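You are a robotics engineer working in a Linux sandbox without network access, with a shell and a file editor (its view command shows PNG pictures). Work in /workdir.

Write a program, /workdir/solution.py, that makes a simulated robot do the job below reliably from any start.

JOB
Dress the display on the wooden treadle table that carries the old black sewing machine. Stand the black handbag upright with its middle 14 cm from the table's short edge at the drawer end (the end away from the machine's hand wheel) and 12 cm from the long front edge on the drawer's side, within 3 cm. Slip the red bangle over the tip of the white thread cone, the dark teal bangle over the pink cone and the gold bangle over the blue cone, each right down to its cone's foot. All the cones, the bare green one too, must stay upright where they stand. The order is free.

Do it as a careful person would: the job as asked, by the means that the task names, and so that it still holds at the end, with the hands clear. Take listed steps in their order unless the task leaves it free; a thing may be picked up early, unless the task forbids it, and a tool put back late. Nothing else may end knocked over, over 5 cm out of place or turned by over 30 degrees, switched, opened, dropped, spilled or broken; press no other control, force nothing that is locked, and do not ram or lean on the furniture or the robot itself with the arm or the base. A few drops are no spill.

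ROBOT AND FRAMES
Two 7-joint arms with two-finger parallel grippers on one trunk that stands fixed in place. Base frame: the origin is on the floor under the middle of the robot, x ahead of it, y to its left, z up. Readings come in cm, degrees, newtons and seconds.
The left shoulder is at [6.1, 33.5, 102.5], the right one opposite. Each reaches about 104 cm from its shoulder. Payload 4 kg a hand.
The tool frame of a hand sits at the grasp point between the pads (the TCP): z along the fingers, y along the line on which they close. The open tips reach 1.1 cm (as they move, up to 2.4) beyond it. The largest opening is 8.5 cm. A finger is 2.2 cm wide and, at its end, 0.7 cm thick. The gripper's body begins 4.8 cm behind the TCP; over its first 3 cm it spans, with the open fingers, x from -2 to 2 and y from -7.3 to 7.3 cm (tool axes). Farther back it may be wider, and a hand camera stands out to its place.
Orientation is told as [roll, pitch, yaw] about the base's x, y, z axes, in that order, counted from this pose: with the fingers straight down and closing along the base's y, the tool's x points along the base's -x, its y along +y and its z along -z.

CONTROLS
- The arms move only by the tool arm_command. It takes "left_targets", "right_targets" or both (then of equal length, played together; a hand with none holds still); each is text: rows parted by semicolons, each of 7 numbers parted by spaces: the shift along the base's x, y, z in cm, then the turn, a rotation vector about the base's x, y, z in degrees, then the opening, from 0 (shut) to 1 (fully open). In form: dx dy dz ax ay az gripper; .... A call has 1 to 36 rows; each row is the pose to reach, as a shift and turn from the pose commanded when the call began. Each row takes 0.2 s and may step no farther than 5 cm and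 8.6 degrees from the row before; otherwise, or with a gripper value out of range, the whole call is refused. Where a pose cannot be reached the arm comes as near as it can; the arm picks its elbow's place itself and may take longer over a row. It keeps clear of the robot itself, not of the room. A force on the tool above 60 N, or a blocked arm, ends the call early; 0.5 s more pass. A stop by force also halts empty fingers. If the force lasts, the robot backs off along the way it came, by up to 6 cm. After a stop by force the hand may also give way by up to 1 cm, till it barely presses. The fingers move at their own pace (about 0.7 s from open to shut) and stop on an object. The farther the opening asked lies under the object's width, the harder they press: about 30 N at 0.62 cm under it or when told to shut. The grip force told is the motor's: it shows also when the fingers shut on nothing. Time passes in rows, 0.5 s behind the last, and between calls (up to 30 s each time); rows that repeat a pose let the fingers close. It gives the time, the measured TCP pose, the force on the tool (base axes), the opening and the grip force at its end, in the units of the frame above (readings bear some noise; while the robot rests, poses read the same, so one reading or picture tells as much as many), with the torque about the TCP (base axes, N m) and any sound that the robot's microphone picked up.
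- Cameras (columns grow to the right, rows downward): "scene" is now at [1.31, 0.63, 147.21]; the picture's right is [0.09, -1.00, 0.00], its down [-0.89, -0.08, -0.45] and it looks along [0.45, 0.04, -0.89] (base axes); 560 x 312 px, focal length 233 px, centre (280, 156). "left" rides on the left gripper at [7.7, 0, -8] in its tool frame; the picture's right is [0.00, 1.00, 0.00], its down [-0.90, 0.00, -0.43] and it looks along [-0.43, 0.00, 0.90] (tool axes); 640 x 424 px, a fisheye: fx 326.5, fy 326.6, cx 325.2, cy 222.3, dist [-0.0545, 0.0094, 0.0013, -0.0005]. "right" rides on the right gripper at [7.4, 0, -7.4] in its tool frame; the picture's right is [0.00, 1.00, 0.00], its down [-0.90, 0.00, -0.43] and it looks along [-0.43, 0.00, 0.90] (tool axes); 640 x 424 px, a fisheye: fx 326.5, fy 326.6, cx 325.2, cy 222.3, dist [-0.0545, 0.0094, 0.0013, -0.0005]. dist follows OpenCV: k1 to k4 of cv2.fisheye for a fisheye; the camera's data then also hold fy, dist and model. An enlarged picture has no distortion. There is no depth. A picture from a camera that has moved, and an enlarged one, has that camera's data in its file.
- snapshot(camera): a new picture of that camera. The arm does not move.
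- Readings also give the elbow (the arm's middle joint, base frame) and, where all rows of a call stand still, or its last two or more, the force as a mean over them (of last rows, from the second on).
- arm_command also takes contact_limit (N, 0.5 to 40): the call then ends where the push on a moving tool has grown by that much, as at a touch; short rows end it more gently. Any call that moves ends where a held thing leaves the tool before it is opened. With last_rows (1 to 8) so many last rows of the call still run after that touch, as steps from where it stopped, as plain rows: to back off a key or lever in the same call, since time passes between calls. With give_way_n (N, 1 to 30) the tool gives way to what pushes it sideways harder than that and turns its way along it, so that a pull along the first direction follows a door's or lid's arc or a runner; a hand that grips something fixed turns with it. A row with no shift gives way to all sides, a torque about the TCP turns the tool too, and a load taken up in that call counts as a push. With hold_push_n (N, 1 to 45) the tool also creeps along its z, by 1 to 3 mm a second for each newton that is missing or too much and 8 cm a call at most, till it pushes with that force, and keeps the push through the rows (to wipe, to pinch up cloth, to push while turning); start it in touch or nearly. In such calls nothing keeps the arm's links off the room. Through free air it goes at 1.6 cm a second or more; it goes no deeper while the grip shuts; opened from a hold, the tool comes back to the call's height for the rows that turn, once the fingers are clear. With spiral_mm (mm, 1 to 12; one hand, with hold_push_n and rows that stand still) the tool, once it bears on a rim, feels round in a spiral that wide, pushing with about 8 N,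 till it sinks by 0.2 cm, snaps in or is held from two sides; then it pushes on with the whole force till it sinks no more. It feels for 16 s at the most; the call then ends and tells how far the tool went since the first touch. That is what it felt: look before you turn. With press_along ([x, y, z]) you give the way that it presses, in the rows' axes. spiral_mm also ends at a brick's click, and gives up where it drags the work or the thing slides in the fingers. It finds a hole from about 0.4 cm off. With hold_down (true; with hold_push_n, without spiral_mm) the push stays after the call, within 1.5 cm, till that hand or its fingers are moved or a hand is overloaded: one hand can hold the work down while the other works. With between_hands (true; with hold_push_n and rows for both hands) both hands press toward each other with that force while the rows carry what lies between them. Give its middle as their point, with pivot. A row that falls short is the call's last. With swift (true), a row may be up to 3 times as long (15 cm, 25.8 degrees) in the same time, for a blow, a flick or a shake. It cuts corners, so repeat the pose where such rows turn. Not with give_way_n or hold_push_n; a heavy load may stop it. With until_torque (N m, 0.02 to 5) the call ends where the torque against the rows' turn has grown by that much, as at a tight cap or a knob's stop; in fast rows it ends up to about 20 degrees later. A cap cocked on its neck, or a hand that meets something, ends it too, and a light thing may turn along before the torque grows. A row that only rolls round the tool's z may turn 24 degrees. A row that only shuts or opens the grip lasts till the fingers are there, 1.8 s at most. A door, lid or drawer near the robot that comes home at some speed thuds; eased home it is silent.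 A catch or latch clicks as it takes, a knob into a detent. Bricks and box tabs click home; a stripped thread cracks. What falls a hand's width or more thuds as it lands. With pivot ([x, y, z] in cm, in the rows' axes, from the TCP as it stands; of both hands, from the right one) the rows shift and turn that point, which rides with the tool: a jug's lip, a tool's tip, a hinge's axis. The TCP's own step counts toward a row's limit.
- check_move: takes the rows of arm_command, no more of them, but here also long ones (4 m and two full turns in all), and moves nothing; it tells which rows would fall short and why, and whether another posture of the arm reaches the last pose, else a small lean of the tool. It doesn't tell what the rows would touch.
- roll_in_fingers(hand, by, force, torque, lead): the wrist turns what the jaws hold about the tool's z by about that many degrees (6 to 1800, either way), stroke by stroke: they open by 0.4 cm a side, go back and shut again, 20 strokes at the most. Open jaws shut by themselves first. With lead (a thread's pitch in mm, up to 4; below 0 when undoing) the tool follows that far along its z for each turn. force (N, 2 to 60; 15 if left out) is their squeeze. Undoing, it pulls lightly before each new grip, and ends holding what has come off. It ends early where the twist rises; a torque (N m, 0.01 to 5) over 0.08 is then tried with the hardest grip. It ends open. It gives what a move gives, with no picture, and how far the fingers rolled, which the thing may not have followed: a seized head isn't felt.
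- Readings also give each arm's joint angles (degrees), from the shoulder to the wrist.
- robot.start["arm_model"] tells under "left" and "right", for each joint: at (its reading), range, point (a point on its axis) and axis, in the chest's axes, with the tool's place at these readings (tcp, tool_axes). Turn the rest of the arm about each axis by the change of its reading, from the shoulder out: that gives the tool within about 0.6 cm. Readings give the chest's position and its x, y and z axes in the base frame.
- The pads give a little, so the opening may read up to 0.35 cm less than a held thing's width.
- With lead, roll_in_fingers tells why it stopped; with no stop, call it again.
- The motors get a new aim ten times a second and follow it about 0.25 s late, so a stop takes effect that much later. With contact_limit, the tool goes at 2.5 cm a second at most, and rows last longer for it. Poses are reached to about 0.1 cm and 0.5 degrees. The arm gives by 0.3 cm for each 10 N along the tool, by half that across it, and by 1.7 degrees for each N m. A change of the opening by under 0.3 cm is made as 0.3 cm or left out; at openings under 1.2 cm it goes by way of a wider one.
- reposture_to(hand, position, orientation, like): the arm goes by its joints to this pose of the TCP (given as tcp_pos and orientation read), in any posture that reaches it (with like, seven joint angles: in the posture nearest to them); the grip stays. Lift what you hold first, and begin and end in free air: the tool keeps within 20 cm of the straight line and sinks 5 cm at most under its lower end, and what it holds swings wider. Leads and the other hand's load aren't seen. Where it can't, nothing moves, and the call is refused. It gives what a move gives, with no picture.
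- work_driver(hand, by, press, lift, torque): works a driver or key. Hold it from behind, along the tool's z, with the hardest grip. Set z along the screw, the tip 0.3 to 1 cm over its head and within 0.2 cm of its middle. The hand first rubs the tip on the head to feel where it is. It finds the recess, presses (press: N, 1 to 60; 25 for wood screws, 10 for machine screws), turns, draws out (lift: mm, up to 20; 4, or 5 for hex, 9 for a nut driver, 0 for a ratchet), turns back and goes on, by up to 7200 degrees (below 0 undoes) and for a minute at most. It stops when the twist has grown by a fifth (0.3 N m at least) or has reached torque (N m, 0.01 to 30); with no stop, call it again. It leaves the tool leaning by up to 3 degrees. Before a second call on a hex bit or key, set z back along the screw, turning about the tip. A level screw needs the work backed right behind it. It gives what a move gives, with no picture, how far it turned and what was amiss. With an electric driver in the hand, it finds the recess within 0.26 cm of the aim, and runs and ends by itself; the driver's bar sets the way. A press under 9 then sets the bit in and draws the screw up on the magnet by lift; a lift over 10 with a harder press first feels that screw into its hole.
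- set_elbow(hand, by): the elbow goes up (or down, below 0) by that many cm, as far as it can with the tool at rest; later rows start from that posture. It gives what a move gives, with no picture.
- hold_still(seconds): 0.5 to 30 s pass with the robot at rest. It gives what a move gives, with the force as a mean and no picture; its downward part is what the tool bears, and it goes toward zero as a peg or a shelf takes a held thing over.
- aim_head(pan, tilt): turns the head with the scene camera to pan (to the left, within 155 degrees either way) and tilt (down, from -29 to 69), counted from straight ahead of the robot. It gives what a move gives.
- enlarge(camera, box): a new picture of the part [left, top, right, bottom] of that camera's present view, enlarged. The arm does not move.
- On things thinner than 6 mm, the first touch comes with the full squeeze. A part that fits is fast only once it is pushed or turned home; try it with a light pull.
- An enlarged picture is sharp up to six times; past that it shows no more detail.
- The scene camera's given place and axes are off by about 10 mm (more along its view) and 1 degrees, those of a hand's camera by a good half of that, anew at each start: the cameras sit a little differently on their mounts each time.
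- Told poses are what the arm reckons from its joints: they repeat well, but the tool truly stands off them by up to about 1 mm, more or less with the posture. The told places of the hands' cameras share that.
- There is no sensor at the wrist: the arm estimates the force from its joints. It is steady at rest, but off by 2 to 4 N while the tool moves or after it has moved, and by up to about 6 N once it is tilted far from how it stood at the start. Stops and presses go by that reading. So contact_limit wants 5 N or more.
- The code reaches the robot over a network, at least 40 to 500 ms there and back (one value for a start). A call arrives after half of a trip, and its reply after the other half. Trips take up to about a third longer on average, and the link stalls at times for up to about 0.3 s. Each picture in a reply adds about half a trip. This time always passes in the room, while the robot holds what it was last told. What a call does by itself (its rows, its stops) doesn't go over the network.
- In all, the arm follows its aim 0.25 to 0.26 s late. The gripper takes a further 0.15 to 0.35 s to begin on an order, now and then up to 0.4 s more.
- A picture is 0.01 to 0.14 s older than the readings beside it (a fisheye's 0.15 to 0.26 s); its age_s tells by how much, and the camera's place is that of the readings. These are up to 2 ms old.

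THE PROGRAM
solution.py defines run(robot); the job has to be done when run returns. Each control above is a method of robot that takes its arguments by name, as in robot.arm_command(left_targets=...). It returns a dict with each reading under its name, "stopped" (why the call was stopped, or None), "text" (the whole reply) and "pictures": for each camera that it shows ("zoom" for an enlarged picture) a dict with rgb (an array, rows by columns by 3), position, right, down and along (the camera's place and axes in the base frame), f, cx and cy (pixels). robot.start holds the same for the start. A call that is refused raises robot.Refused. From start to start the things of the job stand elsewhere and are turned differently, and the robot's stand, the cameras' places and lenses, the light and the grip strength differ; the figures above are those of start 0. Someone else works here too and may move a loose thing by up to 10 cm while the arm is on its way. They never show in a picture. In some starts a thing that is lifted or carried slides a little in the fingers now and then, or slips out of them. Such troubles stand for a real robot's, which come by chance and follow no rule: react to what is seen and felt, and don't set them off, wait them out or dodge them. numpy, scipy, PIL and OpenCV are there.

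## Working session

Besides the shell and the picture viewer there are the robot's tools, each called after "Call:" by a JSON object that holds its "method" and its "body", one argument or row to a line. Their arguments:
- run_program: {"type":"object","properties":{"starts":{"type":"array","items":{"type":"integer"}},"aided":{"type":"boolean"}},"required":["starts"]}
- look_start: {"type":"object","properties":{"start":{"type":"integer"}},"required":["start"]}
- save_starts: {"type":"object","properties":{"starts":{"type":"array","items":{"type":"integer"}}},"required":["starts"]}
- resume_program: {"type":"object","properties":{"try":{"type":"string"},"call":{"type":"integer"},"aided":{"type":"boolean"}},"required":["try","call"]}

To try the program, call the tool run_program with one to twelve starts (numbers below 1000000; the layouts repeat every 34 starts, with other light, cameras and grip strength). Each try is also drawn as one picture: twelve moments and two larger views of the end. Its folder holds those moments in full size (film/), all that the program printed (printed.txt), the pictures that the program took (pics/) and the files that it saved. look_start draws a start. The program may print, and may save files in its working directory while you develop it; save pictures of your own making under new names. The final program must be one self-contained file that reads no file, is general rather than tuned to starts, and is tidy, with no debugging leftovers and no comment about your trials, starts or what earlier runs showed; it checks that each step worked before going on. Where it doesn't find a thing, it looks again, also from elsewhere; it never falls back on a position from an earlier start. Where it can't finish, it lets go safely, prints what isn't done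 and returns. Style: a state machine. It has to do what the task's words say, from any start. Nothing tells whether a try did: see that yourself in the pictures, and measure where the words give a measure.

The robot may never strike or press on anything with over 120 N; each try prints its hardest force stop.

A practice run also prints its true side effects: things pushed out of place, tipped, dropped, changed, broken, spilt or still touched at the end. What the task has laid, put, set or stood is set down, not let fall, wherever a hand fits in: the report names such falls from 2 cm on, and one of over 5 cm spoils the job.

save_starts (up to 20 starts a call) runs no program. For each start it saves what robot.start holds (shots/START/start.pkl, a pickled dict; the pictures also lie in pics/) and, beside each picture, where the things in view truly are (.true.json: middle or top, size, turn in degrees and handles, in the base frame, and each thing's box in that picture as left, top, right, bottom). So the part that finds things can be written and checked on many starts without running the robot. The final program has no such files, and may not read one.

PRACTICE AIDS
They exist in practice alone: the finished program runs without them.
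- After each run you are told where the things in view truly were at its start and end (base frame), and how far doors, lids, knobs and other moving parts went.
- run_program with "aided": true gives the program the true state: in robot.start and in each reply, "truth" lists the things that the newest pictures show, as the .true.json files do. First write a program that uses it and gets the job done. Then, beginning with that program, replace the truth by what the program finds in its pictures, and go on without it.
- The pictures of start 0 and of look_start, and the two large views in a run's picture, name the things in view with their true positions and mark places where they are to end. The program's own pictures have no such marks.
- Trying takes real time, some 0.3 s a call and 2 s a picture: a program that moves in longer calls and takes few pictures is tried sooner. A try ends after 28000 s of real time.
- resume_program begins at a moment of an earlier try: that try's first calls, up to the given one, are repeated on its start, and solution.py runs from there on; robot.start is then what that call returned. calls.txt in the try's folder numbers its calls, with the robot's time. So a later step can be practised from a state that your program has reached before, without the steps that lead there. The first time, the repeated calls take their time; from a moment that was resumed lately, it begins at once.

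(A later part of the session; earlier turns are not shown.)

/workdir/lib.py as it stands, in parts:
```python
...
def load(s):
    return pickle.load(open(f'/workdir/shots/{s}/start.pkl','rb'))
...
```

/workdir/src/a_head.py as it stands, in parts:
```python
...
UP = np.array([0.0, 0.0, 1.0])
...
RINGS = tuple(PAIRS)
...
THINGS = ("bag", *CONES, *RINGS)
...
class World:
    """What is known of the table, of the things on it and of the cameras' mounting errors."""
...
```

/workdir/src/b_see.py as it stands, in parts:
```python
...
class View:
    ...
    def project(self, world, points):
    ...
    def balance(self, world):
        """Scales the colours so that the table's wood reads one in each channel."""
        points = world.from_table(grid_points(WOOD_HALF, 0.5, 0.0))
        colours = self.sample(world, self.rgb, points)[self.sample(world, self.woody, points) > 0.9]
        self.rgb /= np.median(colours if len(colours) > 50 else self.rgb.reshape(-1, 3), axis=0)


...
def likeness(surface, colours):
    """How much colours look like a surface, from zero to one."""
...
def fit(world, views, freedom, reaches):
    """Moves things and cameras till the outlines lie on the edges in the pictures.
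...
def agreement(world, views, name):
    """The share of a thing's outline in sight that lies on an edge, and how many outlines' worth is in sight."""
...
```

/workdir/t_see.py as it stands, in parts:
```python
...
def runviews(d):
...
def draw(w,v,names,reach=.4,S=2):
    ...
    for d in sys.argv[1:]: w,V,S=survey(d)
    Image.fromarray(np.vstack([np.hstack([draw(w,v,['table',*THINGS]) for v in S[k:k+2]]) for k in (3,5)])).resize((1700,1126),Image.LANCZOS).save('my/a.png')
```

View /workdir/my/b.png

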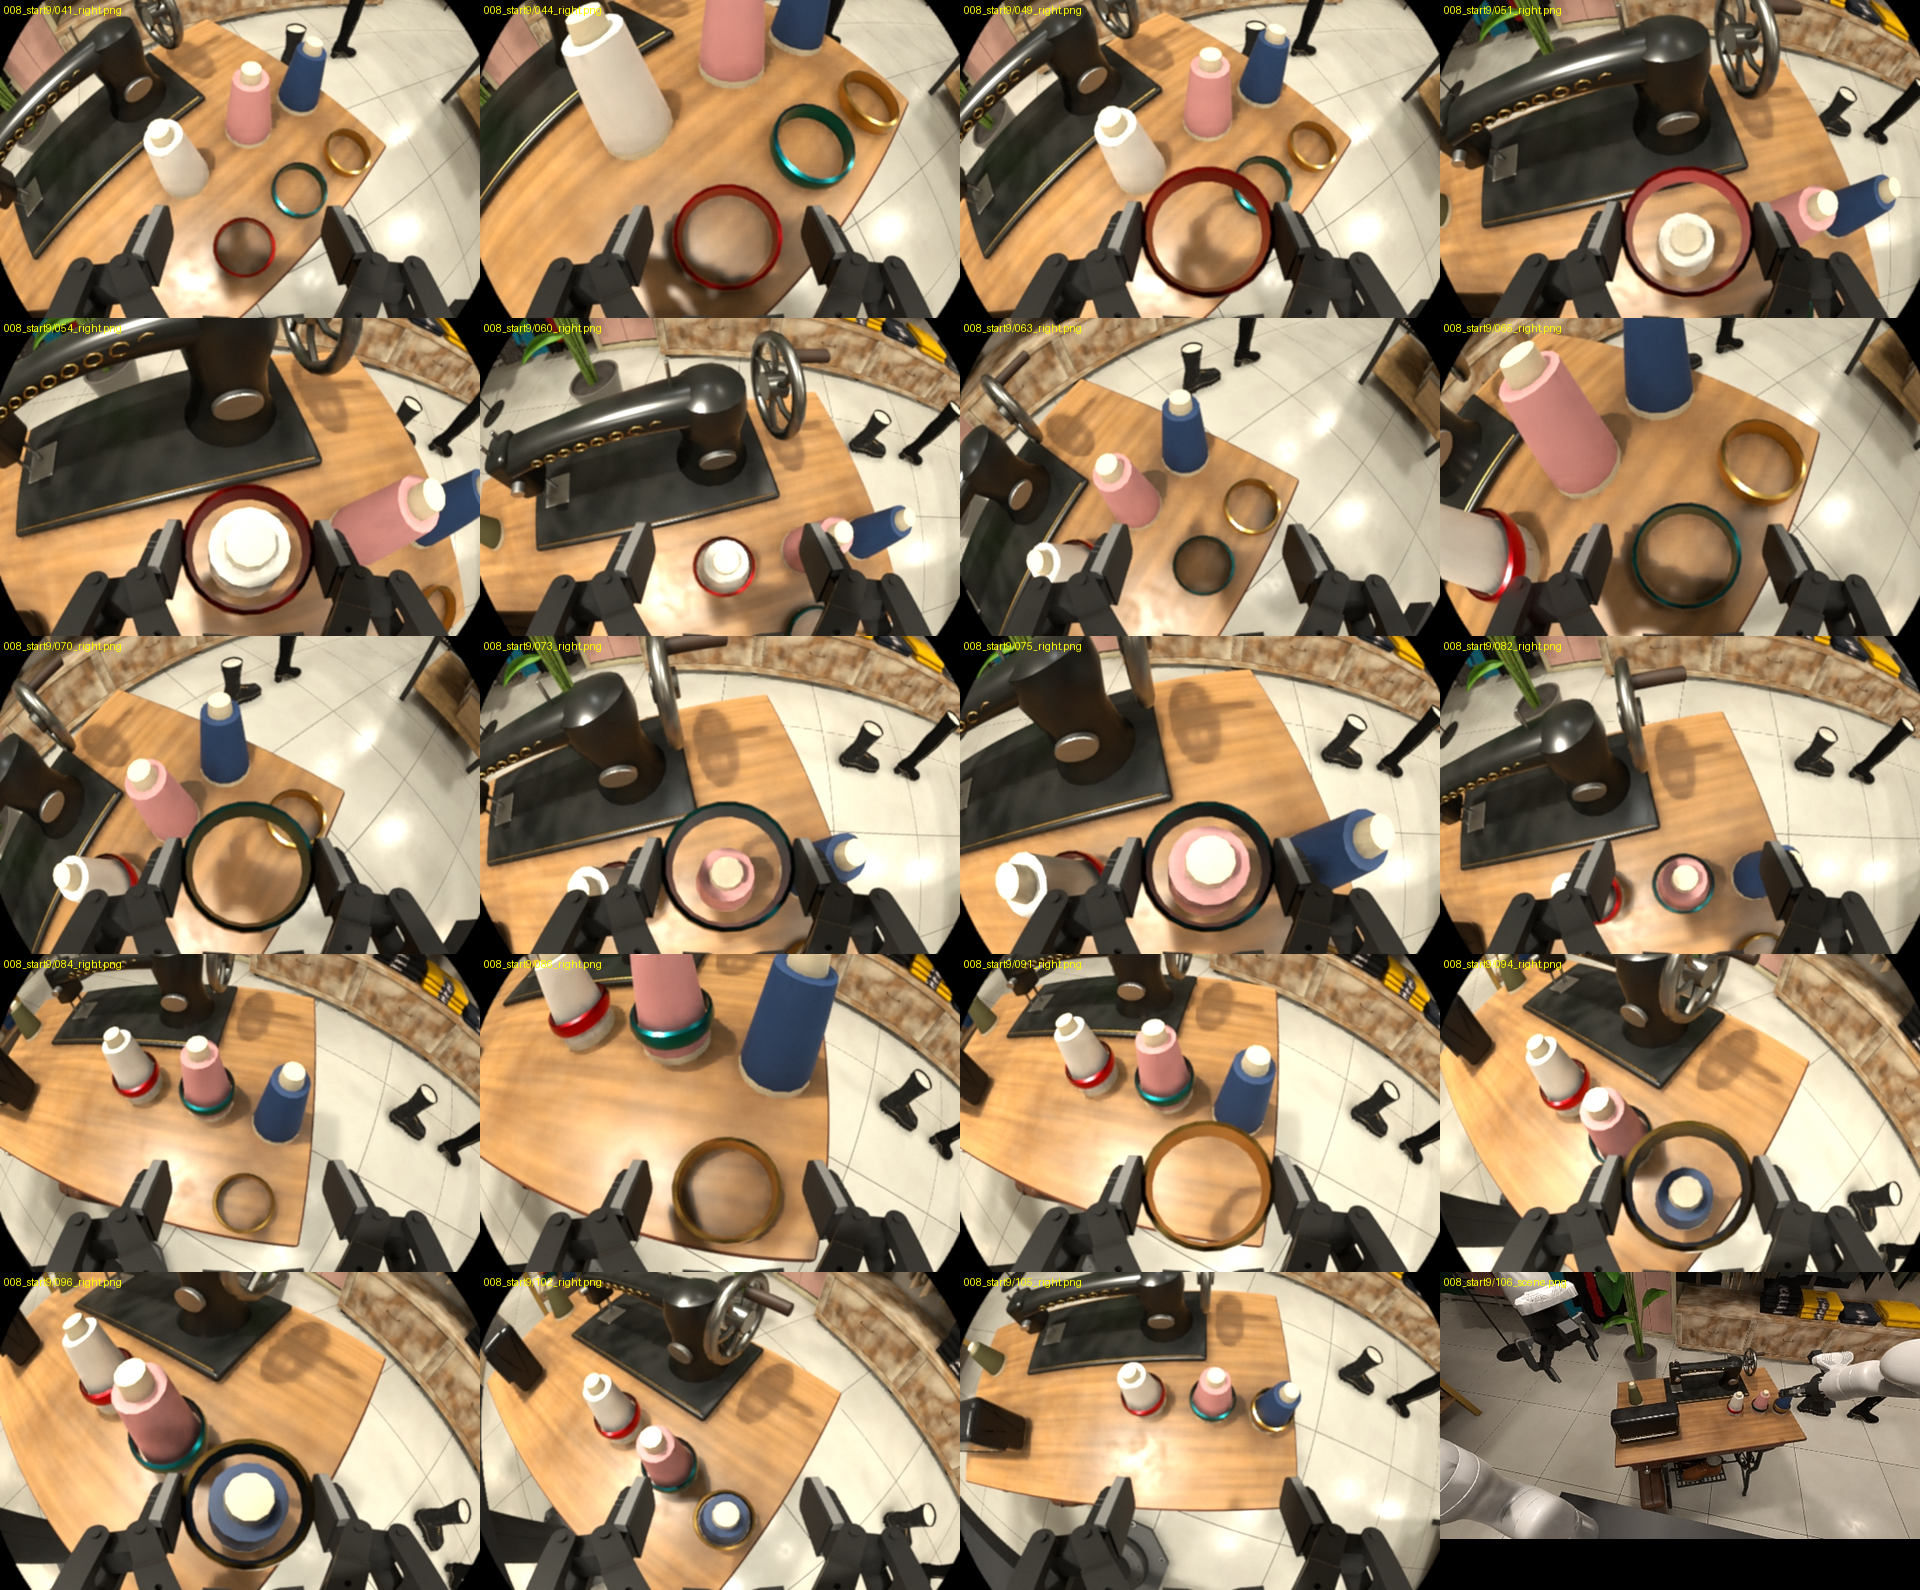

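```bash
cd /workdir && cat > t_track.py <<'EOF'
from t_see import *
import pickle
rng=np.random.default_rng(0)
for s in map(int,sys.argv[1:]):
    d=f'runs/008_start{s}'
    V=runviews(d); w=World(); e0=V[3][1]; w.table=np.array([*e0['table'][:3],0,0,e0['table'][3]],float)
    w.errors=pickle.load(open(f'my/err{s}.pkl','rb'))
    for v,e in V: v.balance(w)
    for v,e in V:
        if e['cam']=='scene' or e['tag'] in('start','survey'): continue
        for n in THINGS: p=np.array(e['things'][n]); p[3]=0; w.things[n]=p
        out=f"{s} {e['tag']:12s}"
        for n in THINGS:
            T=w.things[n].copy()
            held=n in RINGS and T[2]>80
            if agreement(w,[v],n)[1]<.25: continue
            w.things[n][:2]+=rng.normal(0,.25,2)
            if held: w.things[n][2]+=.5
            fit(w,[v],{n:[1,1,1,10,10,0] if held else [2,2,0,0,0,10 if n=='bag' else 0]},(1.,.5,.3,.2) if held else (.8,.4))
            q,si=agreement(w,[v],n); dd=w.things[n]-T
            out+=f" {n[:2]}{'*' if held else ''} {q:.2f}/{si:.1f} {np.hypot(*dd[:2]):.2f}"+(f" z{dd[2]:.2f} t{np.hypot(*dd[3:5]):.0f}({e['things'][n][3]:.0f})" if held else '')+' |'
            w.things[n]=T
        print(out)
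EOF
python3 t_track.py 9 23
```

```text
9 bag above    ba 1.00/1.0 0.37 |
9 bag near     ba 0.87/0.5 0.17 |
9 bag lifted  
9 bag carried  gr 0.89/1.0 0.58 |
9 bag done     ba 1.00/1.0 0.33 | gr 0.90/1.0 0.50 |
9 red above    wh 0.87/1.0 0.16 | pi 0.92/1.0 0.14 | bl 0.76/1.0 0.23 | re 1.00/0.9 0.07 | te 0.98/1.0 0.07 | go 0.97/1.0 0.04 |
9 red near     wh 0.92/1.0 0.23 | pi 1.00/0.6 0.30 | bl 1.00/0.5 0.45 | re 0.97/0.8 0.14 | te 0.95/1.0 0.14 | go 0.88/1.0 0.01 |
9 red lifted   wh 0.85/0.9 0.18 | pi 0.92/1.0 0.13 | bl 0.73/1.0 0.27 | re* 0.93/0.7 0.09 z0.03 t2(0) | te 0.98/0.5 0.03 | go 0.95/1.0 0.04 |
9 red over     wh 0.69/0.9 0.16 | pi 0.85/0.6 0.07 | bl 0.78/0.8 0.05 | re* 0.70/0.6 0.13 z0.56 t3(0) |
9 red half     wh 0.69/0.9 0.18 | pi 0.87/0.8 0.07 | bl 1.00/0.4 0.21 | re* 0.76/0.6 0.15 z0.51 t4(0) |
9 red done     wh 0.51/0.6 0.20 | pi 0.87/0.6 0.07 | bl 0.78/0.8 0.04 | re 1.00/0.4 0.03 |
9 teal above   wh 0.76/0.3 0.26 | pi 0.91/0.9 0.22 | bl 0.86/1.0 0.24 | te 0.99/0.9 0.10 | go 0.94/1.0 0.06 |
9 teal near    pi 0.90/1.0 0.26 | bl 1.00/0.6 0.35 | re 0.89/0.3 0.16 | te 0.82/0.8 0.15 | go 0.95/1.0 0.10 |
9 teal lifted  wh 0.74/0.5 0.23 | pi 0.89/0.8 0.18 | bl 0.85/1.0 0.24 | te* 0.97/0.7 0.12 z-0.05 t2(1) | go 0.91/0.6 0.03 |
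9 teal over    pi 1.00/1.0 0.10 | bl 0.67/0.5 0.06 | te* 0.98/0.7 0.09 z-0.04 t2(1) |
9 teal half    wh 0.83/0.5 0.22 | pi 0.94/0.9 0.14 | bl 0.65/0.6 0.06 | te* 1.00/0.7 0.08 z-0.11 t2(0) |
9 teal done    pi 0.79/0.8 0.10 | bl 1.00/0.3 0.12 | te 1.00/0.4 0.04 |
9 gold above   ba 0.00/0.3 0.29 | wh 0.91/0.8 0.09 | pi 0.78/0.7 0.08 | bl 0.88/1.0 0.13 | gr 1.00/0.3 0.70 | re 0.88/0.6 0.20 | te 0.98/0.6 0.13 | go 1.00/0.8 0.09 |
9 gold near    wh 1.00/0.5 0.15 | pi 0.91/0.4 0.22 | bl 0.96/0.7 0.24 | re 0.80/0.6 0.21 | te 0.81/0.5 0.15 | go 1.00/0.8 0.07 |
9 gold lifted  wh 0.92/0.9 0.06 | pi 0.78/0.8 0.05 | bl 0.84/0.8 0.07 | re 0.88/0.6 0.15 | te 0.98/0.5 0.10 | go* 0.98/0.6 0.13 z0.02 t3(0) |
9 gold over    ba 0.12/0.4 0.33 | wh 0.84/0.7 0.19 | pi 0.65/0.7 0.18 | bl 0.95/1.0 0.18 | gr 1.00/0.3 0.67 | re 0.92/0.5 0.25 | go* 0.79/0.5 0.25 z1.75 t24(0) |
9 gold half    wh 0.92/0.7 0.20 | pi 0.72/0.7 0.20 | bl 0.84/0.9 0.21 | re 0.88/0.3 0.29 | te 1.00/0.5 0.25 | go* 0.68/0.5 0.21 z1.47 t19(0) |
9 gold done    ba 0.24/0.5 1.73 | wh 0.85/0.8 0.25 | pi 0.73/0.6 0.20 | bl 0.76/0.8 0.20 | gr 0.78/0.5 0.66 | re 0.96/0.6 0.26 | te 0.95/0.5 0.25 | go 1.00/0.6 0.19 |
9 final        ba 0.30/0.5 0.59 | wh 0.82/0.6 0.12 | pi 0.81/0.7 0.04 | bl 0.70/0.7 0.13 | gr 1.00/0.5 0.36 | re 0.90/0.6 0.09 | te 1.00/0.6 0.03 | go 0.72/0.6 0.02 |
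23 bag above    ba 1.00/1.0 0.09 |
23 bag near     ba 0.84/0.5 0.60 |
23 bag lifted  
23 bag carried  wh 1.00/0.3 0.13 | gr 0.54/0.5 0.13 |
23 bag done     ba 1.00/1.0 0.09 | wh 0.86/1.0 0.11 | pi 1.00/0.4 0.34 | gr 0.69/1.0 0.10 | re 0.97/1.0 0.05 | te 0.96/0.6 0.11 |
23 red above    wh 0.86/1.0 0.08 | pi 0.82/1.0 0.04 | bl 0.82/1.0 0.17 | re 0.99/1.0 0.04 | te 0.94/1.0 0.05 | go 0.93/1.0 0.04 |
23 red near     wh 0.93/1.0 0.10 | pi 1.00/0.6 0.21 | bl 1.00/0.5 0.42 | re 0.91/0.8 0.06 | te 0.94/1.0 0.09 | go 0.84/1.0 0.02 |
23 red lifted   wh 0.82/1.0 0.07 | pi 0.92/1.0 0.07 | bl 0.77/1.0 0.21 | re* 1.00/0.7 0.05 z0.08 t1(1) | te 0.93/0.6 0.05 | go 0.93/1.0 0.03 |
23 red over     wh 0.51/1.0 0.69 | pi 0.55/0.7 0.17 | bl 0.72/0.9 0.29 | re* 0.87/0.5 0.27 z1.80 t23(1) | te 0.96/0.3 0.08 | go 0.95/1.0 0.07 |
23 red half     wh 0.75/1.0 0.11 | pi 0.74/0.8 0.14 | bl 0.78/0.7 0.15 | re* 0.73/0.6 0.17 z0.65 t5(1) | te 0.97/0.4 0.07 | go 0.90/1.0 0.05 |
23 red done     wh 0.50/0.4 0.09 | pi 0.63/0.9 0.05 | bl 0.75/1.0 0.22 | re 1.00/0.5 0.07 | go 0.99/1.0 0.05 |
23 teal above   wh 0.75/0.7 0.11 | pi 0.71/0.9 0.04 | bl 0.85/1.0 0.08 | te 0.99/1.0 0.05 | go 0.93/1.0 0.04 |
23 teal near    wh 0.93/0.4 0.10 | pi 0.83/1.0 0.13 | bl 1.00/0.6 0.26 | re 0.80/0.5 0.11 | te 0.72/0.8 0.08 | go 0.93/1.0 0.07 |
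23 teal lifted  wh 0.86/0.8 0.02 | pi 0.74/1.0 0.06 | bl 0.86/1.0 0.13 | re 0.94/0.4 0.09 | te 0.80/1.0 0.06 | go 0.85/1.0 0.03 |
23 teal above   wh 0.83/0.6 0.06 | pi 0.77/0.9 0.05 | bl 0.87/1.0 0.09 | te 0.98/1.0 0.06 | go 0.93/1.0 0.04 |
23 teal near    wh 0.89/0.4 0.09 | pi 0.83/1.0 0.11 | bl 1.00/0.6 0.24 | re 0.82/0.5 0.10 | te 0.69/0.8 0.08 | go 0.93/1.0 0.06 |
23 teal lifted  wh 0.82/0.8 0.00 | pi 0.71/0.9 0.08 | bl 0.83/1.0 0.13 | re 0.95/0.4 0.09 | te* 0.92/0.8 0.06 z0.04 t1(2) | go 0.97/0.7 0.04 |
23 teal over    wh 0.83/0.7 0.27 | pi 0.42/0.8 0.19 | bl 0.79/1.0 0.08 | re 0.96/0.5 0.24 |
23 teal above   ba 0.26/0.4 0.43 | wh 0.83/0.7 0.19 | pi 0.75/1.0 0.08 | bl 0.73/0.7 0.08 | re 0.96/0.5 0.17 | te 0.95/1.0 0.11 | go 0.93/0.3 0.02 |
23 teal near    wh 0.96/0.6 0.01 | pi 0.87/0.9 0.15 | bl 1.00/0.5 0.13 | re 0.83/0.5 0.21 | te 0.65/0.9 0.09 |
23 teal lifted  ba 0.18/0.4 0.43 | wh 0.84/0.8 0.15 | pi 0.81/0.8 0.14 | bl 0.61/0.6 0.10 | re 0.96/0.5 0.18 | te* 0.82/0.6 0.12 z0.53 t5(0) |
23 teal over    ba 0.16/0.3 0.64 | wh 0.90/0.6 0.19 | pi 0.93/1.0 0.12 | te* 0.90/0.7 0.15 z0.00 t1(1) |
23 teal half    wh 0.80/0.7 0.21 | pi 0.76/1.0 0.08 | re 1.00/0.4 0.19 | te* 0.97/0.7 0.15 z0.03 t1(0) |
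23 teal done    ba 0.20/0.4 0.53 | wh 0.76/0.6 0.23 | pi 0.37/0.7 0.39 | re 1.00/0.4 0.13 | te 1.00/0.6 0.07 |
23 gold above   ba 0.20/0.4 0.58 | wh 0.94/0.8 0.04 | pi 0.79/0.7 0.12 | bl 0.91/1.0 0.12 | re 0.89/0.5 0.14 | te 0.96/0.6 0.08 | go 1.00/1.0 0.03 |
23 gold near    wh 1.00/0.4 0.06 | pi 0.97/0.4 0.24 | bl 0.90/1.0 0.19 | re 0.91/0.4 0.18 | te 0.87/0.5 0.09 | go 1.00/0.9 0.08 |
23 gold lifted  ba 0.10/0.3 0.58 | wh 0.94/0.8 0.07 | pi 0.80/0.7 0.15 | bl 0.94/0.8 0.13 | re 0.85/0.5 0.19 | te 0.98/0.6 0.11 | go* 1.00/0.7 0.13 z0.04 t1(0) |
23 gold over    wh 0.86/0.7 0.18 | pi 0.68/0.7 0.10 | bl 0.80/1.0 0.06 | re 0.90/0.3 0.16 | te 1.00/0.3 0.09 | go* 0.70/0.5 0.30 z1.89 t23(0) |
23 gold half    pi 0.78/0.7 0.12 | bl 1.00/1.0 0.09 | te 0.98/0.5 0.07 | go* 0.66/0.7 0.32 z0.43 t17(0) |
23 gold done    wh 0.84/0.7 0.19 | pi 0.70/0.6 0.12 | bl 0.97/0.7 0.02 | re 0.87/0.4 0.19 | go 1.00/0.6 0.13 |
23 final        ba 0.31/0.5 0.15 | wh 0.87/0.7 0.13 | pi 0.80/0.6 0.05 | bl 0.75/0.7 0.10 | re 0.94/0.6 0.12 | te 1.00/0.6 0.07 | go 0.88/0.6 0.11 |
```

```bash
cd /workdir && cat > t_view.py <<'EOF'
from t_see import *
import pickle
ims=[]
for spec in sys.argv[1:]:
    s,tag,n,k=spec.split(':'); d=f'runs/008_start{s}'
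    V=runviews(d); w=World(); e0=V[3][1]; w.table=np.array([*e0['table'][:3],0,0,e0['table'][3]],float)
    w.errors=pickle.load(open(f'my/err{s}.pkl','rb'))
    v,e=[(v,e) for v,e in V if e['tag']==tag and e['cam']!='scene'][int(k)]; v.balance(w)
    for m in THINGS: p=np.array(e['things'][m]); p[3]=0; w.things[m]=p
    im=draw(w,v,[n],.5,3); im=(255*(im/255)**.6).astype('u1')
    lk=cv2.resize((255*likeness(n,v.rgb)).astype('u1'),None,fx=3,fy=3)[...,None].repeat(3,2)
    c=(v.project(w,w.things[n][:3]+(8 if n=='bag' else 1)*UP)*3).astype(int)
    x0=int(np.clip(c[0]-330,0,im.shape[1]-660)); y0=int(np.clip(c[1]-330,0,im.shape[0]-660))
    ims.append(np.vstack([im[y0:y0+660,x0:x0+660],lk[y0:y0+660,x0:x0+660]]))
o=Image.fromarray(np.hstack(ims)); o.resize((1900,int(1900*o.height/o.width)),Image.LANCZOS).save('my/a.png')
EOF
python3 t_view.py "9:final:bag:0" "23:survey:bag:3" "23:red over:red:0" "23:gold over:gold:0" "23:red over:white:0"
```

```text
(no output)
```

View /workdir/my/a.png

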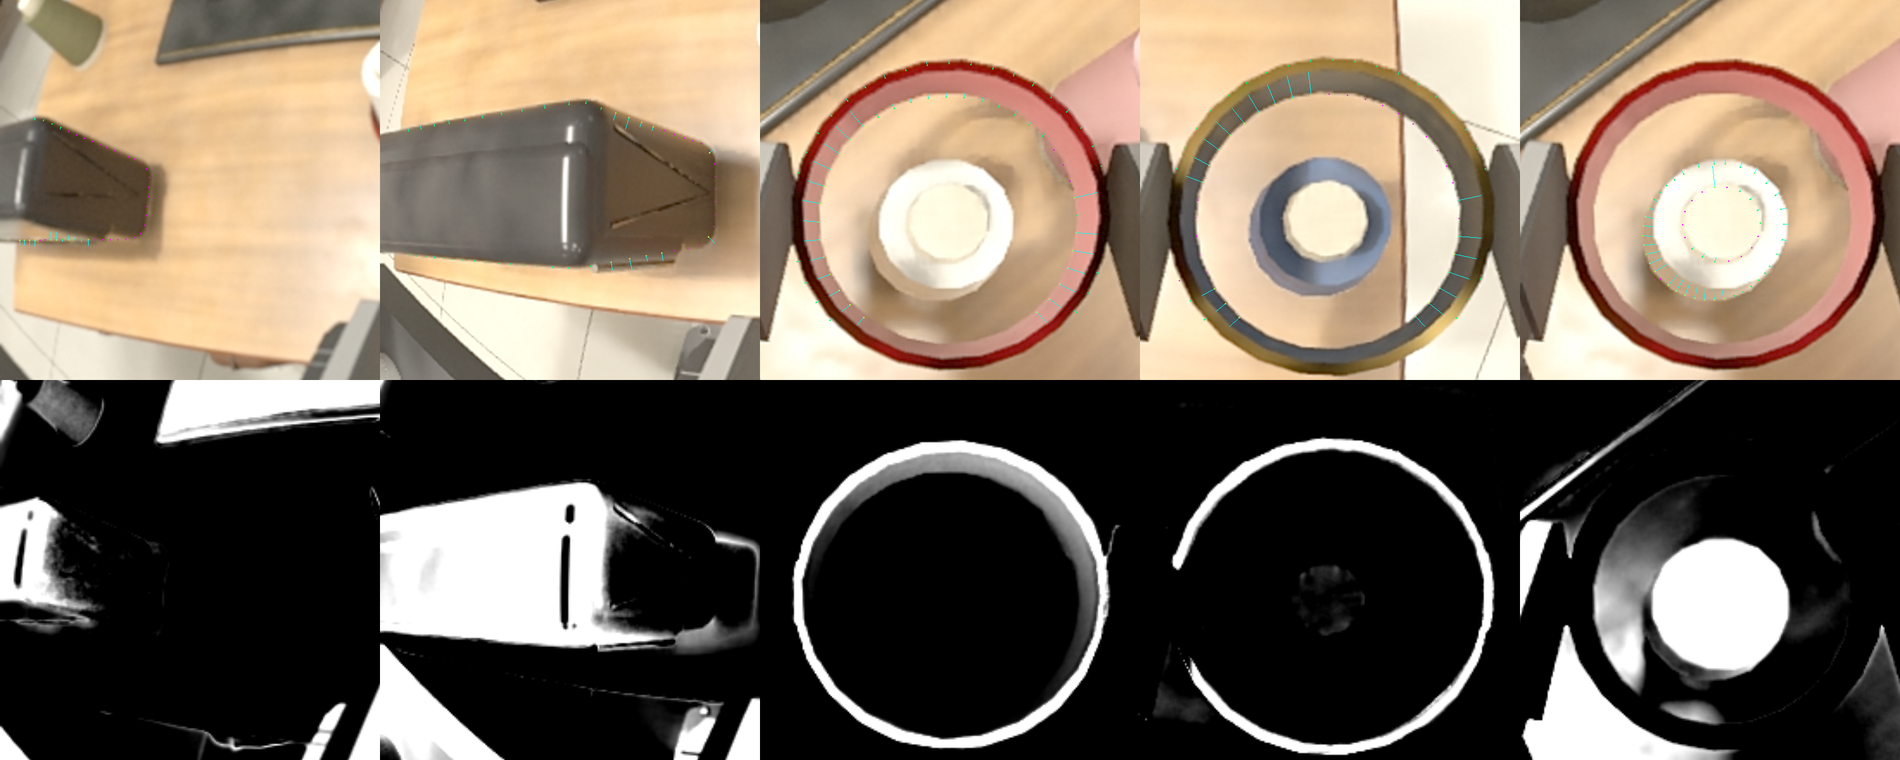

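```bash
cd /workdir && grep -rh -i -A3 "in reach\|fall short\|falls short" runs/00[4-7]*/printed.txt | cut -c1-400 | head -30; echo ----; grep -h "KEY\|STOP\|SHORT" runs/008*/printed.txt | cut -c1-300 | sort | uniq -c | sort -rn | head -20; echo; tail -5 runs/008_start14/printed.txt | cut -c1-400; ls runs/008_start23; sed -n 1,12p runs/008_start23/calls.txt | cut -c1-200; cat helpers_dev.py | head -40
```

```text
every row is in reach dict_keys(['stopped', 'text', 'every row is in reach', 'truth', 'pictures'])
right -> [ 46 -25  84] [46.01, -25.01, 84.01] [0.2, -34.7, 19.6] [-43.9, 60.6, -81.5, 143.0, 117.4, 58.1, 85.4] None [-0.1, -0.7, 0.8] 8.53 []
right -> [ 46 -25 110] [45.97, -25.0, 110.03] [-0.2, -0.3, 0.1] [-35.7, 33.7, -84.7, 80.3, 34.1, 95.0, 135.6] None [-1.2, 0.2, 0.0] 8.53 []
left -> [ 46   2 112] [45.95, 2.59, 112.0] [-2.7, -63.9, -85.7] [-6.9, 99.6, -161.4, 104.3, 87.3, 97.7, 175.2] None [-1.9, -2.7, -0.1] 8.53 []
----
      1 STOP stopped in row 11 (right hand): the held thing left the tool; the commanded pose is now the measured one
      1 STOP stopped in row 10 (right hand): the held thing left the tool; the commanded pose is now the measured one
      1 SHORT [-4.62690219 -2.4606012   1.81      ] [ 17.1  53.2 -20.6  18.5  16.2 117.3 172. ]
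      1 SHORT [-4.13690219 -1.1106012   0.76      ] [ 19.6  54.6 -12.2  16.5   9.5 117.  172.7]
      1 SHORT [-1.29943637 -5.41533139  3.7       ] [ 18.8  52.9  -9.3  18.1   6.9 117.3 173.6]
      1    KEY right hand out of reach, approached as far as the arm can row 8 (row 8: joint 6 at its end (1 is at the shoulder); short by 2.0 cm and 2.0 degrees)
      1    KEY right hand out of reach, approached as far as the arm can row 6 (row 6: joint 6 at its end (1 is at the shoulder); short by 1.0 cm and 1.0 degrees)
      1    KEY right hand out of reach, approached as far as the arm can row 1 (row 1: joint 6, 7 at its end (1 is at the shoulder); short by 0.4 cm and 3.0 degrees)
      1    KEY heard thud

           ~~~~~~~~~~~~^^
Refused: row 1 steps farther than a row can; nothing moved
cal.json
calls.txt
film
film.png
log.json
pics
printed.txt
solution.py
1 2.7 s arm_command
2 3.1 s snapshot
3 6.2 s arm_command
4 6.6 s snapshot
5 10.7 s arm_command
6 11.1 s snapshot
7 15.4 s arm_command
8 15.8 s snapshot
9 18.7 s arm_command
10 21.1 s arm_command
11 21.5 s snapshot
12 25.6 s arm_command
import numpy as np, json
from scipy.spatial.transform import Rotation as Rot
R0=np.diag([-1.,1.,-1.])
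def rot_of(o): return Rot.from_euler('xyz',o,degrees=True).as_matrix()@R0
def rz(a): return Rot.from_euler('z',a,degrees=True).as_matrix()
def pose(yaw,tilt):
    # yaw: turn about z from the default; tilt>0: fingers lean toward the camera's side
    return rz(yaw)@Rot.from_euler('y',tilt,degrees=True).as_matrix()@R0
class H:
    def __init__(s,robot):
        s.r=robot; s.last=robot.start; s.g={'left':1.,'right':1.}; s.a={'left':(0.,0.),'right':(0.,0.)}; s.log=[]; s.T=robot.start.get('truth')
    def go(s,h,p=None,yaw=None,tilt=None,g=None,step=4.,ang=7.5,hold=1,**kw):
        p0=np.array(s.last[h+'_tcp_pos']); Rc=rot_of(s.last[h+'_orientation'])
        y0,t0=s.a[h]
        p=p0 if p is None else np.array(p,float); yaw=y0 if yaw is None else yaw; tilt=t0 if tilt is None else tilt
        if g is not None: s.g[h]=g
        n=int(max(1,np.ceil(np.linalg.norm(p-p0)/step),np.ceil(np.hypot(yaw-y0,tilt-t0)/ang)))
        rows=[]
        for k in list(range(1,n+1))+[n]*hold:
            f=k/n; R=pose(y0+(yaw-y0)*f,t0+(tilt-t0)*f)
            rows.append(' '.join(f'{v:.3f}' for v in [*((p-p0)*f),*np.degrees(Rot.from_matrix(R@Rc.T).as_rotvec()),s.g[h]]))
        s.last=s.r.arm_command(**{h+'_targets':';'.join(rows)},**kw); s.a[h]=(yaw,tilt)
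        L=s.last
        print(h,np.round(p,1),round(yaw),round(tilt),'->',L[h+'_tcp_pos'],L[h+'_joint angles'],L['stopped'],L[h+'_wrist_force'],L[h+'_gripper_width'],L[h+'_grasp_force'],[k for k in L if k not in s.r.start and 'allow' not in k])
        return L
    def snap(s,c,tag=''):
        r=s.r.snapshot(camera=c); s.T=r.get('truth')
        s.log.append(dict(tag=tag,cam=c,truth=s.T,**{k:v for k,v in s.last.items() if k.startswith(c) and 'allow' not in k}))
        json.dump(s.log,open('log.json','w'))
        return r
```

```bash
cd /workdir && python3 - <<'EOF'
from lib import *
for s in range(0,34,3):
    d=load(s); print(s,d['left_tcp_pos'],d['left_orientation'],d['right_tcp_pos'],d['right_orientation'],d['head pan, tilt'])
print(d.keys()); print(d['arm_model']['right'])
EOF
```

```text
0 [44.89, 9.84, 109.76] [0.0, 0.0, 0.0] [44.87, -30.73, 111.02] [0.0, -0.1, -0.1] [5.2, 63.4]
3 [42.72, 17.03, 111.58] [0.0, 0.0, 0.0] [40.37, -22.0, 114.4] [0.0, 0.0, 0.0] [4.9, 49.5]
6 [35.75, 11.87, 115.84] [0.0, 0.0, 0.0] [37.36, -26.86, 119.34] [0.0, -0.1, -0.1] [18.4, 66.1]
9 [37.21, 5.28, 117.04] [0.2, 0.0, 0.0] [43.49, -32.57, 112.02] [0.0, 0.0, 0.0] [11.1, 51.8]
12 [36.56, 8.47, 115.94] [0.0, 0.0, -0.2] [38.75, -24.92, 119.44] [0.2, 0.0, 0.0] [17.7, 60.1]
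15 [41.82, 19.13, 111.7] [0.0, 0.0, 0.0] [40.46, -21.84, 113.43] [0.1, -0.1, 0.0] [3.2, 55.3]
18 [35.91, 11.13, 118.68] [0.0, 0.0, 0.1] [40.26, -22.25, 116.18] [0.1, 0.0, -0.1] [16.1, 55.8]
21 [44.46, 11.81, 111.72] [0.0, 0.0, 0.0] [39.77, -23.16, 110.57] [0.0, -0.1, 0.0] [5.5, 55.6]
24 [37.3, 4.85, 119.61] [-0.1, 0.0, 0.0] [40.92, -35.79, 113.15] [0.1, 0.0, -0.1] [-9.2, 59.2]
27 [36.9, 7.2, 117.37] [0.0, 0.0, -0.1] [40.1, -22.49, 111.37] [0.1, -0.1, 0.0] [4.0, 56.6]
30 [36.48, 9.15, 115.49] [0.0, 0.0, 0.0] [41.03, -35.69, 111.53] [0.0, -0.1, -0.1] [-2.5, 56.3]
33 [41.98, 18.73, 115.29] [-0.1, 0.0, 0.0] [46.51, -28.08, 109.39] [0.0, 0.0, 0.0] [8.5, 61.0]
dict_keys(['stopped', 'text', 'time', 'left_tcp_pos', 'left_orientation', 'left_wrist_force', 'left_ft_torque', 'left_gripper_width', 'left_grasp_force', 'left_joint angles', 'left_elbow', 'right_tcp_pos', 'right_orientation', 'right_wrist_force', 'right_ft_torque', 'right_gripper_width', 'right_grasp_force', 'right_joint angles', 'right_elbow', 'chest position', 'chest axes', 'head pan, tilt', 'pictures', 'arm_model'])
{'at': [-40.13, 34.73, -85.23, 81.05, 34.74, 94.65, 139.15], 'range': [[-175.0, 175.0], [-126.0, 126.0], [-175.0, 175.0], [2.0, 145.0], [-175.0, 175.0], [-117.0, 117.0], [-175.0, 175.0]], 'point': [[6.0, -33.0, -12.84], [5.65, -33.41, 0.0], [14.41, -41.62, 17.29], [23.21, -48.97, 34.94], [38.55, -35.0, 36.99], [46.53, -28.08, 37.85], [46.52, -28.07, 21.11]], 'axis': [[0.0, 0.0, 1.0], [0.6445, 0.7646, 0.0], [-0.4356, 0.3672, -0.8218], [-0.5726, 0.5914, 0.5677], [-0.7538, -0.652, -0.0811], [-0.6542, 0.7563, -0.0002], [-0.0001, 0.0002, 1.0]], 'slides': [False, False, False, False, False, False, False], 'tcp': [46.52, -28.08, 6.9], 'tool_axes': [[-1.0, -0.0001, -0.0001], [-0.0001, 1.0, -0.0002], [0.0001, -0.0002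, -1.0]]}
```

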